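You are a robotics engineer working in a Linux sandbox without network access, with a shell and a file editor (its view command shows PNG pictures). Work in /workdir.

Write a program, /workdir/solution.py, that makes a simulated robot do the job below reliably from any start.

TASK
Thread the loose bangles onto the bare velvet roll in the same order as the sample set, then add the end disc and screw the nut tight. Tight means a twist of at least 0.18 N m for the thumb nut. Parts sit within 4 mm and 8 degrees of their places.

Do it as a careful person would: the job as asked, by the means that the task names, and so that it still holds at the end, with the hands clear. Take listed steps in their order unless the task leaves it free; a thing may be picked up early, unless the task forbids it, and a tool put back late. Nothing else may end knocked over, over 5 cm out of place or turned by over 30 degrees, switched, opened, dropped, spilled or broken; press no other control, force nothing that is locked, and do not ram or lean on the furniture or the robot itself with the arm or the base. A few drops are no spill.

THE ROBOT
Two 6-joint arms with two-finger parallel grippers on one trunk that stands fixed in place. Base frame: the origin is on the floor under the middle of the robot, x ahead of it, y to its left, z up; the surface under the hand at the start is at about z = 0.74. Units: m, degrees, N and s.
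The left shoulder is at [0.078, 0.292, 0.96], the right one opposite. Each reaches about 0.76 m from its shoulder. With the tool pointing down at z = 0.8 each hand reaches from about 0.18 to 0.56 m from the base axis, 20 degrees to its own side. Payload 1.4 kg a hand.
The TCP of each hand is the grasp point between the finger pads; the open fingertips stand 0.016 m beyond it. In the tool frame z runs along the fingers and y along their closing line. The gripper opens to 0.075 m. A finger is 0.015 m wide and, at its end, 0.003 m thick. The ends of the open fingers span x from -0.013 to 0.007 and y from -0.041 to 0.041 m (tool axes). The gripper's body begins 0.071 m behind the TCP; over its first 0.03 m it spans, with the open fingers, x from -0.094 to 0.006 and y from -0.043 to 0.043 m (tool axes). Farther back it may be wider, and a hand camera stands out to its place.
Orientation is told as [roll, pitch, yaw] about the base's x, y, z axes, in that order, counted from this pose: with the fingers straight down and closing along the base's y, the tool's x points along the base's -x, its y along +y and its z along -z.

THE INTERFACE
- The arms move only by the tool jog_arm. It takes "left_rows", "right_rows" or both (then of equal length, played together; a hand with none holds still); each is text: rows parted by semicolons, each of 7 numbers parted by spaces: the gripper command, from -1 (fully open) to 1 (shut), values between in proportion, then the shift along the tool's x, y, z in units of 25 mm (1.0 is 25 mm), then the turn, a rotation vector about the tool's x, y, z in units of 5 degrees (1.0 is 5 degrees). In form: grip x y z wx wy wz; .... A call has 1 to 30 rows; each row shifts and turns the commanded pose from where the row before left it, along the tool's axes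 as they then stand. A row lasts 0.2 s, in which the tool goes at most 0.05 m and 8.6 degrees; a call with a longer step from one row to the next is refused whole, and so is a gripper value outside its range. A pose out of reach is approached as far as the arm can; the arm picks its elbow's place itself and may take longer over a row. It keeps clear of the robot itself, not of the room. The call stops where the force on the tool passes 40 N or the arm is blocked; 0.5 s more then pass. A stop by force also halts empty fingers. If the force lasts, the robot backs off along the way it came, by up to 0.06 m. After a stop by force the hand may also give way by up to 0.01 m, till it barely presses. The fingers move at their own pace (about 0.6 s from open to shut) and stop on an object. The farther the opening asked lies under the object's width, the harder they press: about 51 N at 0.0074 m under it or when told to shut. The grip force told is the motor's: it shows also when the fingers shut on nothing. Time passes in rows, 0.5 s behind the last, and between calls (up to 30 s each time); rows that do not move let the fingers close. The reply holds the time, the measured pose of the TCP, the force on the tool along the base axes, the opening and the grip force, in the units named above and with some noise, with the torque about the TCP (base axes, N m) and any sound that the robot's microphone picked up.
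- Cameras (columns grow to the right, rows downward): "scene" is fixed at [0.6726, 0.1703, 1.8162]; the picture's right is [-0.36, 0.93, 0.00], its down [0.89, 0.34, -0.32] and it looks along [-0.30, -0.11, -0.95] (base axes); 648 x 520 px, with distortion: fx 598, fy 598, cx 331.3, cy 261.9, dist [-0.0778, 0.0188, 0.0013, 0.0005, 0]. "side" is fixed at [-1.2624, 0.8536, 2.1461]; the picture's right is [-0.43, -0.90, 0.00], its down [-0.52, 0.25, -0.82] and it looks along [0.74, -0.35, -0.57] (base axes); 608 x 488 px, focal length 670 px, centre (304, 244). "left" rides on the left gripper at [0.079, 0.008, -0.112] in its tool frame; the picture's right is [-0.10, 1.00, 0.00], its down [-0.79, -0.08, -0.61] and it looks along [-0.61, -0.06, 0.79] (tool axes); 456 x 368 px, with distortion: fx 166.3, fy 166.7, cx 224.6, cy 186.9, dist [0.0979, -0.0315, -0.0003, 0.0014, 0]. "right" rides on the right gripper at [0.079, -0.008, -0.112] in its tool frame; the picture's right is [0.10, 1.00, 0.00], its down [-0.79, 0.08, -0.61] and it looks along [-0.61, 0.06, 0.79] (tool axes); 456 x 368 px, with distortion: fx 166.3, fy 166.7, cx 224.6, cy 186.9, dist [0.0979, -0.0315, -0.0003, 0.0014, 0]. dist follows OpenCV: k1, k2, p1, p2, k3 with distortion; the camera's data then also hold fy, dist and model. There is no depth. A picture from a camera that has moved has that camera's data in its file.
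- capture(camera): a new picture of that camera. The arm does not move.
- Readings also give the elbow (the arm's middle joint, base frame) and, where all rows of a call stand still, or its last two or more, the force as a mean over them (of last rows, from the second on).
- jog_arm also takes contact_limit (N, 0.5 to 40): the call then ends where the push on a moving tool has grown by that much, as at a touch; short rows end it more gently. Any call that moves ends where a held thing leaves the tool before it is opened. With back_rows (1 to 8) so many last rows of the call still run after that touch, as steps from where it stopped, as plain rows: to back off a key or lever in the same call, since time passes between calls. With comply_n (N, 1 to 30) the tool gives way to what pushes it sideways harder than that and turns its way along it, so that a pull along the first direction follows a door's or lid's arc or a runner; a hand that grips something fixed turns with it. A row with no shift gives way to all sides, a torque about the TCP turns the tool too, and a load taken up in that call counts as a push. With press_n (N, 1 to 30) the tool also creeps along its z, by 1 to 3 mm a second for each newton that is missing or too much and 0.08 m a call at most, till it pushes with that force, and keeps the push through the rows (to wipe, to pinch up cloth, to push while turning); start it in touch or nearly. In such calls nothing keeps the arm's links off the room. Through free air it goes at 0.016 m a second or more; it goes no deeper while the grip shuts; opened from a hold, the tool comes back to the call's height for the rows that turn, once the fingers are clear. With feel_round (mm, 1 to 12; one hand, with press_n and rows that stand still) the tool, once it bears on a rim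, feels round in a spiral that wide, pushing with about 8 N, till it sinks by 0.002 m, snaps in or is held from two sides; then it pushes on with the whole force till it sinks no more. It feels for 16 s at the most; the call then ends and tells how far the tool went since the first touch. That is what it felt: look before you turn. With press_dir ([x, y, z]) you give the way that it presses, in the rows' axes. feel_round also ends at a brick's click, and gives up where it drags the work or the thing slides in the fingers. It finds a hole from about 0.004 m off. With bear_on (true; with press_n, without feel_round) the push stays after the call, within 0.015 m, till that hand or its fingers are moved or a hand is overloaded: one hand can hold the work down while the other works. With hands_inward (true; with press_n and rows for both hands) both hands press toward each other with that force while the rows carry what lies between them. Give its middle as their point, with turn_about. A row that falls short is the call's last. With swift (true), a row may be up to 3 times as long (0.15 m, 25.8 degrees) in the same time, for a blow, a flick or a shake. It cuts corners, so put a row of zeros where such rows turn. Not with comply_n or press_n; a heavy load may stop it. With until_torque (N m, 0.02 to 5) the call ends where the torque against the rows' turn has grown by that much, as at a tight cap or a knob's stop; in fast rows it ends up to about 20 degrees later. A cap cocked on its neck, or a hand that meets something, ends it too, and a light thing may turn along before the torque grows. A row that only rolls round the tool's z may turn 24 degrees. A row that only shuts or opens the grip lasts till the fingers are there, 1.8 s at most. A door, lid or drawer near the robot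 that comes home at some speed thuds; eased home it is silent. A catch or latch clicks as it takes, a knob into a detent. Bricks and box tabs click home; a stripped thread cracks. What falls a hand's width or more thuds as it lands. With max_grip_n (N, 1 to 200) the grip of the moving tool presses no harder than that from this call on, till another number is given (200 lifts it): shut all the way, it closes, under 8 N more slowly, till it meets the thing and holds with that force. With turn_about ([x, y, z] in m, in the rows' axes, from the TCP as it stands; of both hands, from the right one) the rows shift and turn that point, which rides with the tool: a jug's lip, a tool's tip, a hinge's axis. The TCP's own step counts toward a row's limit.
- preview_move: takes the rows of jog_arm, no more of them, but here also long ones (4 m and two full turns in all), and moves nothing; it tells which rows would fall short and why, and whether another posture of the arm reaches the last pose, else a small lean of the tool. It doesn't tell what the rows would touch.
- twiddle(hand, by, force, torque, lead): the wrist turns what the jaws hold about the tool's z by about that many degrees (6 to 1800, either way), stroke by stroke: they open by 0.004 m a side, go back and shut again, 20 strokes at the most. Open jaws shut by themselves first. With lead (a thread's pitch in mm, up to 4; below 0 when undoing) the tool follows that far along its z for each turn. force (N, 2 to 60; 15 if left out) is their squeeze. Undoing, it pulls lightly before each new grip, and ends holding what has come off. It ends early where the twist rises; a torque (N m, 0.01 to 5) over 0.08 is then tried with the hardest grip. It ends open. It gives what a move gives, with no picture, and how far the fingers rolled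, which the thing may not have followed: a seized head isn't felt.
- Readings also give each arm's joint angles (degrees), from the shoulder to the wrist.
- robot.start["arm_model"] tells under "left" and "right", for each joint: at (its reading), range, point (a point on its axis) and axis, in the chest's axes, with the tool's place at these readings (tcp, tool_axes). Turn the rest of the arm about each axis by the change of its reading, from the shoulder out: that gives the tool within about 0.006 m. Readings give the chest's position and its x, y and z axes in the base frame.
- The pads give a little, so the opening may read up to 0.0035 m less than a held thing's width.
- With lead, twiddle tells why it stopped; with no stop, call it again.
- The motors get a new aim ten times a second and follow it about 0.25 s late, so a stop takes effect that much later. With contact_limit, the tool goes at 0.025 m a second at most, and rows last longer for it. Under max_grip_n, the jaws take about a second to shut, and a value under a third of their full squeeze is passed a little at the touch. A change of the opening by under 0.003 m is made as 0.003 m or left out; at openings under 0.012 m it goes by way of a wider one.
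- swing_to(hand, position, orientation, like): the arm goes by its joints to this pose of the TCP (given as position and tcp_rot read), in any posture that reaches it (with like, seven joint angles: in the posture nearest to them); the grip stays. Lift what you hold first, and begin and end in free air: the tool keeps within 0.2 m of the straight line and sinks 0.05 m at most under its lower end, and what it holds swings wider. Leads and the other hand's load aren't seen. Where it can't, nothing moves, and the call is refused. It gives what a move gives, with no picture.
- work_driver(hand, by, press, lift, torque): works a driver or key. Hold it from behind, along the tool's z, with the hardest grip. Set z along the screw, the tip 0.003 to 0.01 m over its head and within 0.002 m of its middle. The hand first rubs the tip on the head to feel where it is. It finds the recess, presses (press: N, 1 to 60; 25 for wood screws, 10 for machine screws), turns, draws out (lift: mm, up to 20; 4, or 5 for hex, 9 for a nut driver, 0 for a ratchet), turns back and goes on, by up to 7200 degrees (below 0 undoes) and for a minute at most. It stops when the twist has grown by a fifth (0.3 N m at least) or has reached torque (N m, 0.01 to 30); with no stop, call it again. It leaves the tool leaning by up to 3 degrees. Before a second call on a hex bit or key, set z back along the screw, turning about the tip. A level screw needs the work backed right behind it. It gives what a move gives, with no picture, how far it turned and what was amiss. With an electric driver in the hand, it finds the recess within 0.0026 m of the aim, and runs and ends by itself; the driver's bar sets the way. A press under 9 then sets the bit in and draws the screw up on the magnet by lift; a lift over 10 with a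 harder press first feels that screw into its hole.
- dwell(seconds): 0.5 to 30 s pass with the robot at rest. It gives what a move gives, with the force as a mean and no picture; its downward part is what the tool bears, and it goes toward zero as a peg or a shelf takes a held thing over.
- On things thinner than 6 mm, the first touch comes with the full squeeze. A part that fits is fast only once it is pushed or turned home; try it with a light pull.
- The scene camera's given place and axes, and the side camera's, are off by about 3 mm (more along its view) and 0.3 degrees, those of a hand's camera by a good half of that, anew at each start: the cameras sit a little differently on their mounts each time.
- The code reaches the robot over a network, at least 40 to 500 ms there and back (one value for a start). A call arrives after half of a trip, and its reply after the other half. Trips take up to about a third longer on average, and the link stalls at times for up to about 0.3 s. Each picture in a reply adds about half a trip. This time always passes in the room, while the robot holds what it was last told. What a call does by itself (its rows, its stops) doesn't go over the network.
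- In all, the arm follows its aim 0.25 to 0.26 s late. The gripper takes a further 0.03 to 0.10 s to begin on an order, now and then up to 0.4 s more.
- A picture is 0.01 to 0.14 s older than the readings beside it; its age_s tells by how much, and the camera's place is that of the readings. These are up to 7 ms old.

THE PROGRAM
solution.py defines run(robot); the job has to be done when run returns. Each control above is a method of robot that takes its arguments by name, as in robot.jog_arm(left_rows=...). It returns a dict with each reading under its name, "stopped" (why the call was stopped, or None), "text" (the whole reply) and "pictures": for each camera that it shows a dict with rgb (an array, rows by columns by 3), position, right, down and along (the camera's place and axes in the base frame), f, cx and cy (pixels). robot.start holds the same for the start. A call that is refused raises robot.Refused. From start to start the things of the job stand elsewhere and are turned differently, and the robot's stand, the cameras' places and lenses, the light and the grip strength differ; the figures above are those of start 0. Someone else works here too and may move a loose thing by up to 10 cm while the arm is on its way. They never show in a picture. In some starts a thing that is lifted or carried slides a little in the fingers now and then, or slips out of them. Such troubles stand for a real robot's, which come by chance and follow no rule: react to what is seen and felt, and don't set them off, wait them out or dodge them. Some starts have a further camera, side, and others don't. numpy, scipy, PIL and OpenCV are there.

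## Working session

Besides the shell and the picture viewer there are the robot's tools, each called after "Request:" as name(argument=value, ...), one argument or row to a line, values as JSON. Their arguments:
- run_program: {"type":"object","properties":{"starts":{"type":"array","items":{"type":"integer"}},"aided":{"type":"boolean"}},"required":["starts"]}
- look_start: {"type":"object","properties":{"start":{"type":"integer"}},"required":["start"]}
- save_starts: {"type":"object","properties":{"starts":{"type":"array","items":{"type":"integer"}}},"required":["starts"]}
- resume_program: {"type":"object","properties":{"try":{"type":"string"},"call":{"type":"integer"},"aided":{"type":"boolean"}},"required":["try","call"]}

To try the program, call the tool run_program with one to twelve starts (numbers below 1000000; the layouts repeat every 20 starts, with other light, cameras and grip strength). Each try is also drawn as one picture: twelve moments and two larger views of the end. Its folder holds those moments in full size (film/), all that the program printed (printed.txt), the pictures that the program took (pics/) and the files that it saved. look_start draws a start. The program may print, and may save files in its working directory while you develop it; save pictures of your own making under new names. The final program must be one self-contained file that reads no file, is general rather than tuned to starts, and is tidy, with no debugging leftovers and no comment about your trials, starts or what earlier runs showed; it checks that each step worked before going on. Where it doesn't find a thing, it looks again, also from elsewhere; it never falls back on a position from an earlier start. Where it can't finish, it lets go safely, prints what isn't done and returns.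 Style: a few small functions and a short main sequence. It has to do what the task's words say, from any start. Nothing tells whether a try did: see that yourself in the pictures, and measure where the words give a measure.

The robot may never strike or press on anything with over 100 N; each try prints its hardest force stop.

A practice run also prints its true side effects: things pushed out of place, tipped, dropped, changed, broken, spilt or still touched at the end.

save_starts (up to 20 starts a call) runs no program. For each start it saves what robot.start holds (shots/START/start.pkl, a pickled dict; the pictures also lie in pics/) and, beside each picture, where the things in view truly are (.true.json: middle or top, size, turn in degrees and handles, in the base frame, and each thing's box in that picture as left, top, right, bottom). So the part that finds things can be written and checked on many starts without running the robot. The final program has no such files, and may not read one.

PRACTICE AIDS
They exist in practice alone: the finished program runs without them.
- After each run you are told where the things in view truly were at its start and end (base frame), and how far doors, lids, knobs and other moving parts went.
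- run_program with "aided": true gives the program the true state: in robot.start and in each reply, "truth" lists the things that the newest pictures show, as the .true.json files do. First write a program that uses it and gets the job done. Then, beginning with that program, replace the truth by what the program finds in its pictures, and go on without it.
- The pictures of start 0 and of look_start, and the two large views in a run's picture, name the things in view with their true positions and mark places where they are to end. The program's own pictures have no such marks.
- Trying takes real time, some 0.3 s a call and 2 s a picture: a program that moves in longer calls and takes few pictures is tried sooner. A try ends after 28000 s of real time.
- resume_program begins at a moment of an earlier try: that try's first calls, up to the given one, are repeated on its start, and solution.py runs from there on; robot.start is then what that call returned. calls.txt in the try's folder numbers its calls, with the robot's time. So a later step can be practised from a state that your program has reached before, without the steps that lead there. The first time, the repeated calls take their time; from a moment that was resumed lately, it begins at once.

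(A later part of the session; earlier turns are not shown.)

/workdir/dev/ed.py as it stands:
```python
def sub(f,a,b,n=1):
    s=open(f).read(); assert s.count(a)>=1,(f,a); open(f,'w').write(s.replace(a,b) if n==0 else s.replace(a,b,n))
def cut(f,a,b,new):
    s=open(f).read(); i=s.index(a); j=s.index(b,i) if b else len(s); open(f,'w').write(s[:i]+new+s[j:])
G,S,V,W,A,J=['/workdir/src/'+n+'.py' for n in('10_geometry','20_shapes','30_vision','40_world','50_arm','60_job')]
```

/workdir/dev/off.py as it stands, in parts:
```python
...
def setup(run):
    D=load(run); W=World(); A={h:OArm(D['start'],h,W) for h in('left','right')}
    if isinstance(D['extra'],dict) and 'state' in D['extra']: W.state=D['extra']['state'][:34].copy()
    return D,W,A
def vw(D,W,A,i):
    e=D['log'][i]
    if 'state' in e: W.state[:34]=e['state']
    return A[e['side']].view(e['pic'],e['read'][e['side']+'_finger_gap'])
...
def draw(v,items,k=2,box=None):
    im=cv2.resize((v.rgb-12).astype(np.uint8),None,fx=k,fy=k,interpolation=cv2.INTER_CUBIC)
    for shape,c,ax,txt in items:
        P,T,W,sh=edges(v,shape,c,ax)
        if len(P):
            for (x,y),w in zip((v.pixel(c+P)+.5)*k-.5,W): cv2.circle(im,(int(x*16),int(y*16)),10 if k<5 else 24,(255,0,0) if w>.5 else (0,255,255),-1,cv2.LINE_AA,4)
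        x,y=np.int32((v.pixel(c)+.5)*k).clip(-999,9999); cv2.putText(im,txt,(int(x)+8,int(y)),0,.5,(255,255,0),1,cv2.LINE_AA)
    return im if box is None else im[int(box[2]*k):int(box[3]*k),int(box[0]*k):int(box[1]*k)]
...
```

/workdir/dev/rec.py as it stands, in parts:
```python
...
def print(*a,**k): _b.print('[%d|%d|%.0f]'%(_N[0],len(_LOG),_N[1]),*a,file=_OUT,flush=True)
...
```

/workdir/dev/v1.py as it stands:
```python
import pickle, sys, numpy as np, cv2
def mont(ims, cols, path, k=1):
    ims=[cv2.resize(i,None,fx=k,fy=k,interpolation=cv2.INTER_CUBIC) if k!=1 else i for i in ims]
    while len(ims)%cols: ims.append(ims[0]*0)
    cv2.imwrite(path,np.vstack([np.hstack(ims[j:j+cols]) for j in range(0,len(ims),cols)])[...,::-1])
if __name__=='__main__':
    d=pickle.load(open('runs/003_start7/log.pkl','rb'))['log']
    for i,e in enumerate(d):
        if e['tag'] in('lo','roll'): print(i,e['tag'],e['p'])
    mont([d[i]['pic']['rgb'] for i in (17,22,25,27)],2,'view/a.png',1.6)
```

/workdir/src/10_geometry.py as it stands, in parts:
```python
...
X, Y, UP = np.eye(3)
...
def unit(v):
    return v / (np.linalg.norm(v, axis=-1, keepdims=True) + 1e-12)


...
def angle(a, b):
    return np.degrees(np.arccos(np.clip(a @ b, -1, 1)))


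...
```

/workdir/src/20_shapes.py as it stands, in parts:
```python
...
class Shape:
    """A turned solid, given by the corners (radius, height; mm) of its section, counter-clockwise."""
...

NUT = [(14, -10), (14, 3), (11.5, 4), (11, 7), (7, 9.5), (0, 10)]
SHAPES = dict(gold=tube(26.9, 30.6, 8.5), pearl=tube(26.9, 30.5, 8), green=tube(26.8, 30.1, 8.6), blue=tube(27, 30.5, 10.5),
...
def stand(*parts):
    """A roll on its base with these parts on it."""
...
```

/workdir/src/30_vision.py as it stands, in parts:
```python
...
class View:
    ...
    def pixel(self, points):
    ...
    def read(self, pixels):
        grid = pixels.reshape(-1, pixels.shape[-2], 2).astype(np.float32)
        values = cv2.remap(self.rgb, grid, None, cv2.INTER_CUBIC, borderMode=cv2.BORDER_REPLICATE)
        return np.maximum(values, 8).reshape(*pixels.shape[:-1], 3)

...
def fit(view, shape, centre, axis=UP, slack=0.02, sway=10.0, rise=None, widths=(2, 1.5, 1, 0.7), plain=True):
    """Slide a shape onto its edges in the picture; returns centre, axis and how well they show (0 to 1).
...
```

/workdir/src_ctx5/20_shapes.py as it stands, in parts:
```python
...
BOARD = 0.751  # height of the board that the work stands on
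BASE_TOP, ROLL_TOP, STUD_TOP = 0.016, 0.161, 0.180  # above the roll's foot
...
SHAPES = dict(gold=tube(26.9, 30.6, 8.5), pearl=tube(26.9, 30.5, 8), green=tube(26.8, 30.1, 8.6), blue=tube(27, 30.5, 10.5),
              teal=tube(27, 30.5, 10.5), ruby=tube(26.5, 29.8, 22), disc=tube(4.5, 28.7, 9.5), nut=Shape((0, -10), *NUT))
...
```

View /workdir/view/a.png

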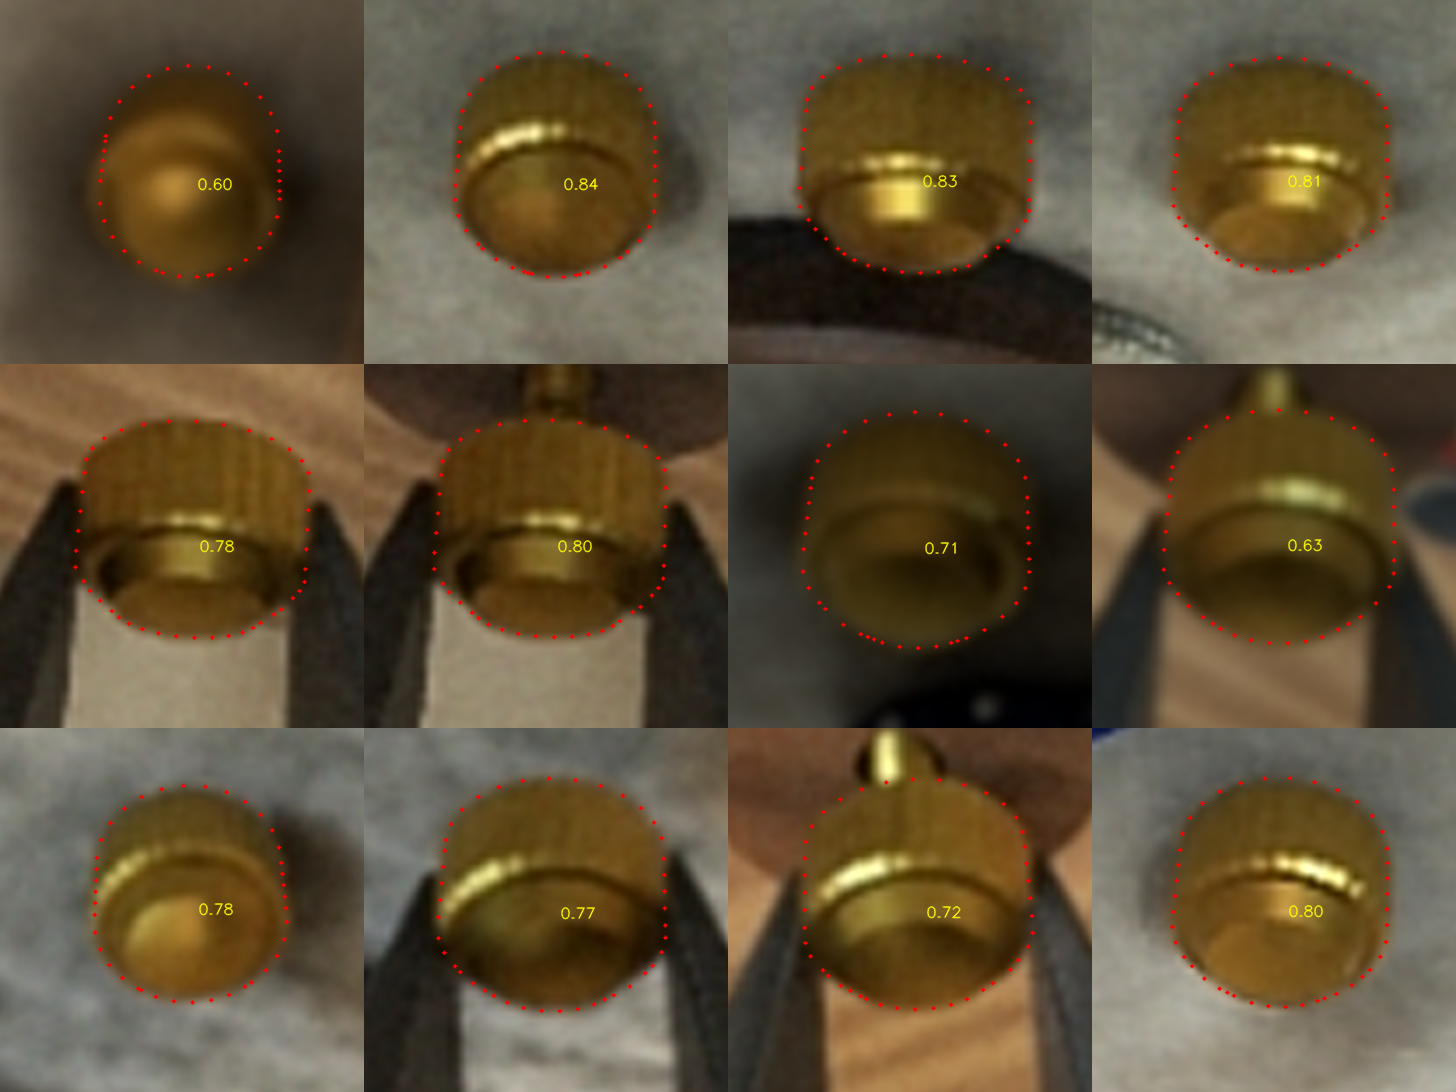

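```bash
cd /workdir && python3 - <<'E'
exec(open('dev/ed.py').read())
sub(S,"NUT = [(14, -10), (14, 3), (11.5, 4), (11, 7), (7, 9.5), (0, 10)]","NUT = [(14, -10), (14, 3), (12.5, 5), (9, 8), (0, 10)]")
E
cat > dev/f4.py <<'E'
from off import *
for run in ('025_start303','025_start306','025_start312','025_start316'):
    D,W,A=setup(run); L=D['log']; print(run)
    for i,e in enumerate(L):
        N=e['note']
        if N.get('track') and N['track'][0]=='nut':
            v=vw(D,W,A,i); v.screens=[]; p,R=v.tool
            c,a,q=fit(v,SHAPES['nut'],N['track'][1],UP,slack=.005,sway=.5)
            c2,_,q2=fit(v,SHAPES['nut'],np.array([*c[:2],BOARD+.01]),UP,slack=.005,sway=.5,rise=.0003)
            held=R.T@(c-p); ax=R.T@UP
            print(' track',i,'in',np.round(held*1000,1),'z %.1f q%.2f'%((c[2]-BOARD)*1000,q),'| planar',np.round(R.T@(c2-p)*1000,1),'q%.2f'%q2)
        if N.get('held') and N['held'][0]=='nut':
            v=vw(D,W,A,i); v.screens=[]; p,R=v.tool
            c,a,q=fit(v,SHAPES['nut'],p+R@held,R@ax,slack=.003,sway=3)
            s='  held %d in %s q%.2f dl %.1f'%(i,np.round(R.T@(c-p)*1000,1),q,angle(a,R@ax))
            if 'true' in N:
                y=unit(R[:,1]*[1,1,0]); F=np.array([np.cross(y,UP),y,UP]); foot=e['stands']['roll']
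                v.screens=[(SHAPES['nut'],c,a)]
                f,ax2,q2=fit(v,stand('disc'),foot,UP,slack=.02,sway=1,rise=.001,widths=(3,2,1.5,1,.7),plain=False) if 0 else (0,0,0)
                sh=Shape((0,0),(55,0),(54.7,16),(25.8,16),(25.8,150),(17,161),(28.7,161.5),(28.7,171),(3.6,171),(3.6,179),(0,179))
                f,ax2,q2=fit(v,sh,foot,UP,slack=.02,sway=1,widths=(3,2,1.5,1,.7),plain=False)
                top=f+ROLL_TOP*ax2
                s+=' err %s q%.2f footz %.1f'%(np.round(F@(c-top-N['true'])*1000,1),q2,(f[2]-BOARD)*1000)
                v.screens=[(SHAPES['nut'],c,a)]
                d,ax3,q3=fit(v,SHAPES['disc'],top+.0055*UP,UP,slack=.005,sway=1)
                t=[t for t in e['truth'] if 'disc' in t['name']]; r=[t for t in e['truth'] if 'bare' in t['name']]
                s+=' | disc err %s q%.2f'%(np.round(F@(c-d+.0055*UP-N['true'])*1000,1),q3)+(' discoff %s'%np.round(F@(np.array(t[0]['centre'])-r[0]['centre'])*1000)[:2] if t and r else '')
            print(s)
E
python3 dev/f4.py
```

```text
025_start303
 track 35 in [ 8.8 -6.6 26.9] z 11.3 q0.20 | planar [ 7.6 -6.6 29. ] q0.20
 track 64 in [11.9 -0.5 27.6] z 8.9 q0.81 | planar [12.6 -0.6 25.9] q0.80
 track 65 in [ 2.9  0.5 14.9] z 8.4 q0.82 | planar [ 4.3  0.3 12.4] q0.80
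 track 66 in [-1.  -0.9  9.8] z 8.5 q0.83 | planar [ 0.5 -1.   7.3] q0.80
  held 67 in [-1.1 -0.6 10. ] q0.62 dl 1.1
  held 68 in [-1.3 -0.3 10.7] q0.75 dl 0.6 err [ 3.9  0.5 -0.8] q0.68 footz -2.1 | disc err [ 3.6  0.7 -0.6] q0.71 discoff [-0. -1.]
  held 70 in [-1.5 -0.1 10.8] q0.80 dl 0.8 err [ 3.1  0.8 -2.2] q0.70 footz -1.6 | disc err [ 2.7  1.4 -1.5] q0.70 discoff [-0. -1.]
  held 72 in [-3.3 -0.1 12.4] q0.75 dl 3.6 err [ 4.9  0.3 -0.2] q0.65 footz -1.8 | disc err [4.  0.2 0.2] q0.75 discoff [0. 0.]
  held 74 in [-3.1 -0.3 12. ] q0.71 dl 3.6 err [5.2 0.4 0.4] q0.67 footz -1.7 | disc err [4.2 0.3 0.7] q0.71 discoff [0. 0.]
  held 76 in [-2.8 -0.1 12.1] q0.67 dl 1.7 err [ 5.   1.  -0.5] q0.65 footz -1.9 | disc err [ 4.3  0.8 -0.2] q0.74 discoff [0. 0.]
  held 78 in [-0.8 -0.  11.5] q0.55 dl 0.8 err [ 3.9  0.6 -1.1] q0.60 footz -2.1 | disc err [ 2.7  0.5 -1.4] q0.53 discoff [0. 0.]
  held 80 in [-3.5 -0.1 12.2] q0.72 dl 3.3 err [ 5.9 -0.1  0.6] q0.66 footz -1.6 | disc err [ 5.1 -0.3  0.8] q0.73 discoff [0. 0.]
  held 82 in [-3.2  0.1 12.1] q0.68 dl 2.4 err [5.  0.6 0.2] q0.69 footz -1.5 | disc err [4.6 0.4 0.4] q0.87 discoff [0. 0.]
  held 84 in [-3.4 -0.  12.2] q0.66 dl 2.2 err [5.8 0.6 0.5] q0.65 footz -1.8 | disc err [6.2 0.5 0.1] q0.79 discoff [0. 0.]
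  held 86 in [-3.3 -0.  12.2] q0.65 dl 2.5 err [5.4 0.7 0.9] q0.66 footz -1.7 | disc err [5.3 0.6 0.7] q0.76 discoff [0. 0.]
  held 88 in [-3.7 -0.  12.5] q0.72 dl 3.7
 track 117 in [-0.5  9.3 23.9] z 7.2 q0.81 | planar [ 1.7  8.8 19.8] q0.78
 track 118 in [-1.9  0.8 14.3] z 7.1 q0.82 | planar [0.6 0.5 9.8] q0.74
 track 119 in [ 0.9  1.8 11.1] z 7.3 q0.83 | planar [3.1 1.5 7. ] q0.75
  held 120 in [-0.3 -0.3 11.5] q0.77 dl 0.8
  held 121 in [-0.3 -0.4 11.6] q0.78 dl 1.2 err [ 4.2  0.1 -2.1] q0.71 footz -1.0 | disc err [ 3.6  0.  -1.6] q0.74 discoff [0. 0.]
  held 123 in [-0.2 -0.4 11.5] q0.78 dl 1.3 err [ 4.3  0.1 -1.4] q0.74 footz -1.7 | disc err [ 3.5  0.  -0.8] q0.75 discoff [0. 0.]
  held 125 in [-0.1 -0.4 11.5] q0.81 dl 1.1 err [ 3.9  0.6 -2.5] q0.69 footz -0.6 | disc err [ 2.6  0.5 -1.1] q0.68 discoff [0. 0.]
  held 127 in [ 0.  -0.4 11.3] q0.77 dl 0.8 err [ 4.1  0.4 -2.6] q0.70 footz -1.1 | disc err [ 3.2  0.3 -1.5] q0.63 discoff [0. 0.]
  held 129 in [-0.1 -0.3 11.5] q0.78 dl 1.0 err [ 3.5  0.  -2. ] q0.72 footz -1.4 | disc err [ 2.7 -0.1 -1.1] q0.74 discoff [0. 0.]
  held 131 in [ 0.  -0.3 11.3] q0.76 dl 0.7 err [ 3.9  0.1 -2.1] q0.74 footz -1.5 | disc err [ 2.9  0.  -1. ] q0.76 discoff [0. 0.]
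025_start306
 track 29 in [ 8.8  1.  24.6] z 10.8 q0.71 | planar [ 8.3  1.  25.6] q0.71
 track 30 in [ 3.8 -0.5 11.4] z 11.0 q0.71 | planar [ 3.  -0.4 12.6] q0.71
 track 31 in [ 6.8 -0.5 10.1] z 10.9 q0.70 | planar [ 6.2 -0.5 11.1] q0.70
  held 32 in [ 6.1  0.6 10.1] q0.65 dl 0.4
  held 33 in [ 5.6  0.9 11. ] q0.65 dl 1.0 err [ 4.8  0.2 -4. ] q0.66 footz -0.0 | disc err [ 3.9  0.5 -2.1] q0.65 discoff [-1. -1.]
  held 35 in [ 6.2  0.7 10.3] q0.61 dl 1.0 err [ 3.6  0.1 -2.4] q0.66 footz -0.3 | disc err [ 2.4  0.3 -0.8] q0.62 discoff [-1. -1.]
  held 37 in [ 6.3  0.9 10.1] q0.64 dl 1.1 err [ 3.  -0.2 -2.8] q0.65 footz 0.4 | disc err [ 1.9  0.1 -1. ] q0.63 discoff [-1. -1.]
  held 39 in [6.5 0.8 9.9] q0.59 dl 1.0 err [ 2.8 -0.2 -2.5] q0.65 footz 0.4 | disc err [ 1.6 -0.  -0.4] q0.63 discoff [-1. -1.]
  held 41 in [6.4 0.8 9.9] q0.62 dl 1.1 err [ 2.3 -0.3 -2. ] q0.65 footz -0.4 | disc err [ 1.2 -0.1 -0.5] q0.62 discoff [-1. -1.]
025_start312
 track 29 in [ 8.6 -1.3 31.8] z 10.4 q0.80 | planar [ 8.4 -1.3 32.3] q0.80
 track 30 in [ 0.5 -0.3 13.8] z 11.4 q0.77 | planar [-0.4 -0.4 15.6] q0.77
 track 31 in [ 0.8 -1.3  9.7] z 11.7 q0.76 | planar [-0.3 -1.4 11.8] q0.74
  held 32 in [ 0.3  0.3 10. ] q0.77 dl 1.0
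  held 33 in [ 0.4  0.4 10.2] q0.75 dl 1.2 err [ 3.7  0.4 -2.2] q0.70 footz 2.1 | disc err [ 2.4  0.2 -0.5] q0.68 discoff [ 0. -1.]
  held 35 in [0.9 0.4 9.6] q0.71 dl 0.5 err [ 1.5  0.5 -2.1] q0.71 footz 2.0 | disc err [ 0.2  0.7 -0.4] q0.74 discoff [ 0. -1.]
  held 37 in [ 0.5  0.5 10.1] q0.71 dl 0.8 err [ 2.7  0.5 -2.9] q0.71 footz 2.4 | disc err [ 1.1  0.4 -0.6] q0.73 discoff [ 0. -1.]
  held 39 in [ 0.5  0.3 10.1] q0.74 dl 1.4 err [ 3.2 -0.1 -3. ] q0.72 footz 2.5 | disc err [ 2.2 -0.1 -1. ] q0.70 discoff [-1. -0.]
  held 41 in [ 0.5  0.4 10. ] q0.70 dl 1.7 err [ 1.8 -0.3 -2.5] q0.71 footz 2.5 | disc err [ 0.2 -0.4 -0.3] q0.64 discoff [ 1. -0.]
  held 43 in [ 0.6  0.3 10.2] q0.73 dl 1.6 err [ 1.2 -0.8 -3.3] q0.71 footz 2.6 | disc err [-0.6 -0.9 -0.9] q0.72 discoff [ 1. -0.]
025_start316
 track 32 in [10.8 -0.8 29.4] z 9.3 q0.80 | planar [11.3 -0.8 28.5] q0.80
 track 33 in [ 2.2 -0.1 17.1] z 9.7 q0.80 | planar [ 2.4 -0.1 16.7] q0.80
 track 34 in [ 0.4 -0.7 11.2] z 10.0 q0.82 | planar [ 0.4 -0.7 11.2] q0.82
  held 35 in [-1.4  1.1 11.3] q0.83 dl 1.3
  held 36 in [-0.5  1.   8.9] q0.68 dl 0.4 err [ 2.3 -0.7  0.3] q0.68 footz -2.7 | disc err [ 1.3 -0.6  1.5] q0.69 discoff [0. 0.]
  held 38 in [-0.7  1.2  9.5] q0.63 dl 0.4 err [ 2.5 -0.1 -1.2] q0.69 footz -2.4 | disc err [ 1.  -0.2  0.1] q0.72 discoff [0. 0.]
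  held 40 in [-1.4  1.3 11.3] q0.74 dl 1.3 err [ 3.6 -0.1 -1.7] q0.69 footz -2.4 | disc err [ 2.2 -0.2 -0.5] q0.66 discoff [0. 0.]
  held 42 in [-1.3  1.1 11.4] q0.78 dl 0.8 err [ 3.6 -0.1 -3.6] q0.74 footz -0.9 | disc err [ 2.3 -0.1 -1.4] q0.70 discoff [0. 0.]
  held 44 in [-1.1  1.1 10.7] q0.76 dl 0.6 err [ 3.4 -0.2 -3.1] q0.71 footz -1.6 | disc err [ 2.2 -0.1 -2. ] q0.73 discoff [0. 0.]
  held 46 in [-1.2  1.1 11.1] q0.75 dl 0.9 err [ 3.8 -0.7 -2.6] q0.71 footz -1.9 | disc err [ 2.5 -0.8 -1. ] q0.69 discoff [0. 0.]
  held 48 in [-1.3  1.1 11.2] q0.71 dl 0.9 err [ 4.1 -0.  -2.9] q0.71 footz -2.2 | disc err [ 2.9 -0.1 -1.5] q0.74 discoff [0. 0.]
  held 50 in [-1.2  1.1 11. ] q0.73 dl 1.1 err [ 3.6  0.2 -2.5] q0.70 footz -2.0 | disc err [ 2.2  0.2 -0.9] q0.71 discoff [0. 0.]
```

```bash
cd /workdir && cat > dev/f5.py <<'E'
from off import *
import os
from collections import defaultdict
res=defaultdict(list)
for run in sorted(r for r in os.listdir('runs') if r[:3] in('025','024')):
    try: D,W,A=setup(run)
    except Exception: continue
    L=D['log']
    for i,e in enumerate(L[:400]):
        N=e['note']
        if N.get('held') and 'true' in N and N['held'][0]!='nut' and i+1<len(L):
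            k,c,a,_=N['held']; v=vw(D,W,A,i); p,R=v.tool; v.screens=[(stand(),e['stands']['roll'],UP)]
            items=N['items']; sh=SHAPES[k]; sh=copy.copy(sh); sh.squeeze=items[0][1]
            c2,a2,q=fit(v,sh,c,a,slack=.003,sway=3)
            top=items[1][2]+ROLL_TOP*items[1][3]
            y=unit(R[:,1]*[1,1,0]); F=np.array([np.cross(y,UP),y,UP])
            if abs(N['true'][2])<.04: res[k].append([*(F@(c-top-N['true'])*1000),*(F@(c2-top-N['true'])*1000),*(F@(N['miss']-N['true'])*1000),N['held'][3],q])
for k,r in res.items():
    r=np.array(r); print(k,len(r),'old',np.median(r[:,:3],0).round(1),r[:,:3].std(0).round(1),'new',np.median(r[:,3:6],0).round(1),r[:,3:6].std(0).round(1),'fused',np.median(r[:,6:9],0).round(1),r[:,6:9].std(0).round(1),np.median(r[:,9:],0).round(2))
E
python3 dev/f5.py
```

```text
gold 16 old [ 0.6  0.3 -0.7] [1.1 0.6 1.1] new [ 0.6  0.3 -0.8] [1.1 0.6 1. ] fused [-0.   0.3 -0.6] [0.4 0.7 0.5] [0.72 0.68]
teal 7 old [ 1.   0.1 -0.7] [1.1 0.6 0.9] new [ 1.9  0.  -1.3] [1.6 0.5 1.2] fused [ 0.7  0.1 -0.9] [0.4 0.5 0.3] [0.66 0.71]
disc 10 old [ 2.9  0.  -3.2] [0.6 0.4 0.8] new [ 2.3  0.1 -2.8] [0.7 0.4 0.8] fused [ 0.6  0.2 -0.8] [0.4 0.4 0.5] [0.75 0.73]
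pearl 17 old [-2.5  0.2  1.9] [1.7 0.3 1.5] new [-2.   0.2  1.2] [1.4 0.4 1.3] fused [-0.   0.3 -0.3] [1.3 0.3 1.2] [0.67 0.63]
ruby 14 old [-0.2  0.2  0.2] [10.7  0.3 10.2] new [-0.3  0.2  0.4] [11.   0.3 10.5] fused [ 1.3  0.3 -0.8] [9.7 0.3 9.5] [0.65 0.64]
blue 19 old [-0.4  0.1 -0.2] [2.2 0.2 2.7] new [-0.2  0.2 -0.5] [2.1 0.2 2.7] fused [ 0.2  0.3 -0.9] [0.6 0.2 2.6] [0.73 0.73]
green 7 old [ 2.8 -0.5 -0.7] [ 4.6  0.4 12. ] new [ 2.9 -0.5 -0.7] [ 4.7  0.4 12. ] fused [ 0.3 -0.4 -0.4] [ 4.9  0.4 12. ] [0.73 0.71]
```

```bash
cd /workdir && cat > dev/f6.py <<'E'
from off import *
import os
C=[]
for run in sorted(r for r in os.listdir('runs') if r.startswith('025_start3')):
    D,W,A=setup(run); L=D['log']
    for i,e in enumerate(L[:140]):
        N=e['note']
        for key in('track','held'):
            s=N.get(key)
            if s and s[0]=='disc' and s[3]>.5: v=vw(D,W,A,i); v.screens=[]; C.append((run,i,key,v,s[1],s[2]))
        if N.get('held') and N['held'][0]=='nut' and 'true' in N and i%4<2 and not(run.endswith('303') and 70<i<100):
            v=vw(D,W,A,i); v.screens=[(SHAPES['nut'],*N['held'][1:3])]; it=N['items'][1]
            foot=e['stands']['roll']; sh=Shape((0,0),(55,0),(54.7,16),(25.8,16),(25.8,150),(17,161),(28.7,161.5),(28.7,171),(3.6,171),(3.6,179),(0,179))
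            f,ax2,q2=fit(v,sh,foot,UP,slack=.02,sway=1,widths=(3,2,1.5,1,.7),plain=False)
            C.append((run,i,'on',v,f+.1665*ax2,UP))
print(len(C))
def shape(x): return Shape((x[3],-x[1]),(x[0],-x[1]),(x[0],x[1]-x[2]),(x[0]-x[2],x[1]),(x[3],x[1]))
def score(sh): return np.mean([fit(v,sh,c,a,slack=.004,sway=3,widths=(1.5,1,.7))[2] for r,i,k,v,c,a in C])
print(score(SHAPES['disc']))
for x in ([29,4.5,1,4.5],[29,5,1,4.5],[29,5,2,4.5],[29,4,.5,4.5],[29,4.5,1,5.5],[29,4.5,1,3.8],[29,5.5,1,4.5]): print(x,score(shape(x)))
sh=SHAPES['disc']; ims=[]
for r,i,k,v,c,a in C[::len(C)//12][:12]:
    c2,a2,q=fit(v,sh,c,a,slack=.003,sway=3)
    X0,y=v.pixel(c2).astype(int); ims.append(draw(v,[(sh,c2,a2,'%s %.2f'%(k,q))],5,(X0-42,X0+42,y-42,y+42)))
mont(ims,4,'view/a.png')
E
rm -f view/*.png; time python3 dev/f6.py
```

```text
95
0.7490978152623934
[29, 4.5, 1, 4.5] 0.7585256681126129
[29, 5, 1, 4.5] 0.723549946698817
[29, 5, 2, 4.5] 0.6917427590631217
[29, 4, 0.5, 4.5] 0.7718226139345487
[29, 4.5, 1, 5.5] 0.740755088201561
[29, 4.5, 1, 3.8] 0.7237369383231919
[29, 5.5, 1, 4.5] 0.6801209549944822
real	0m9.613s
user	0m9.313s
sys	0m0.508s
```

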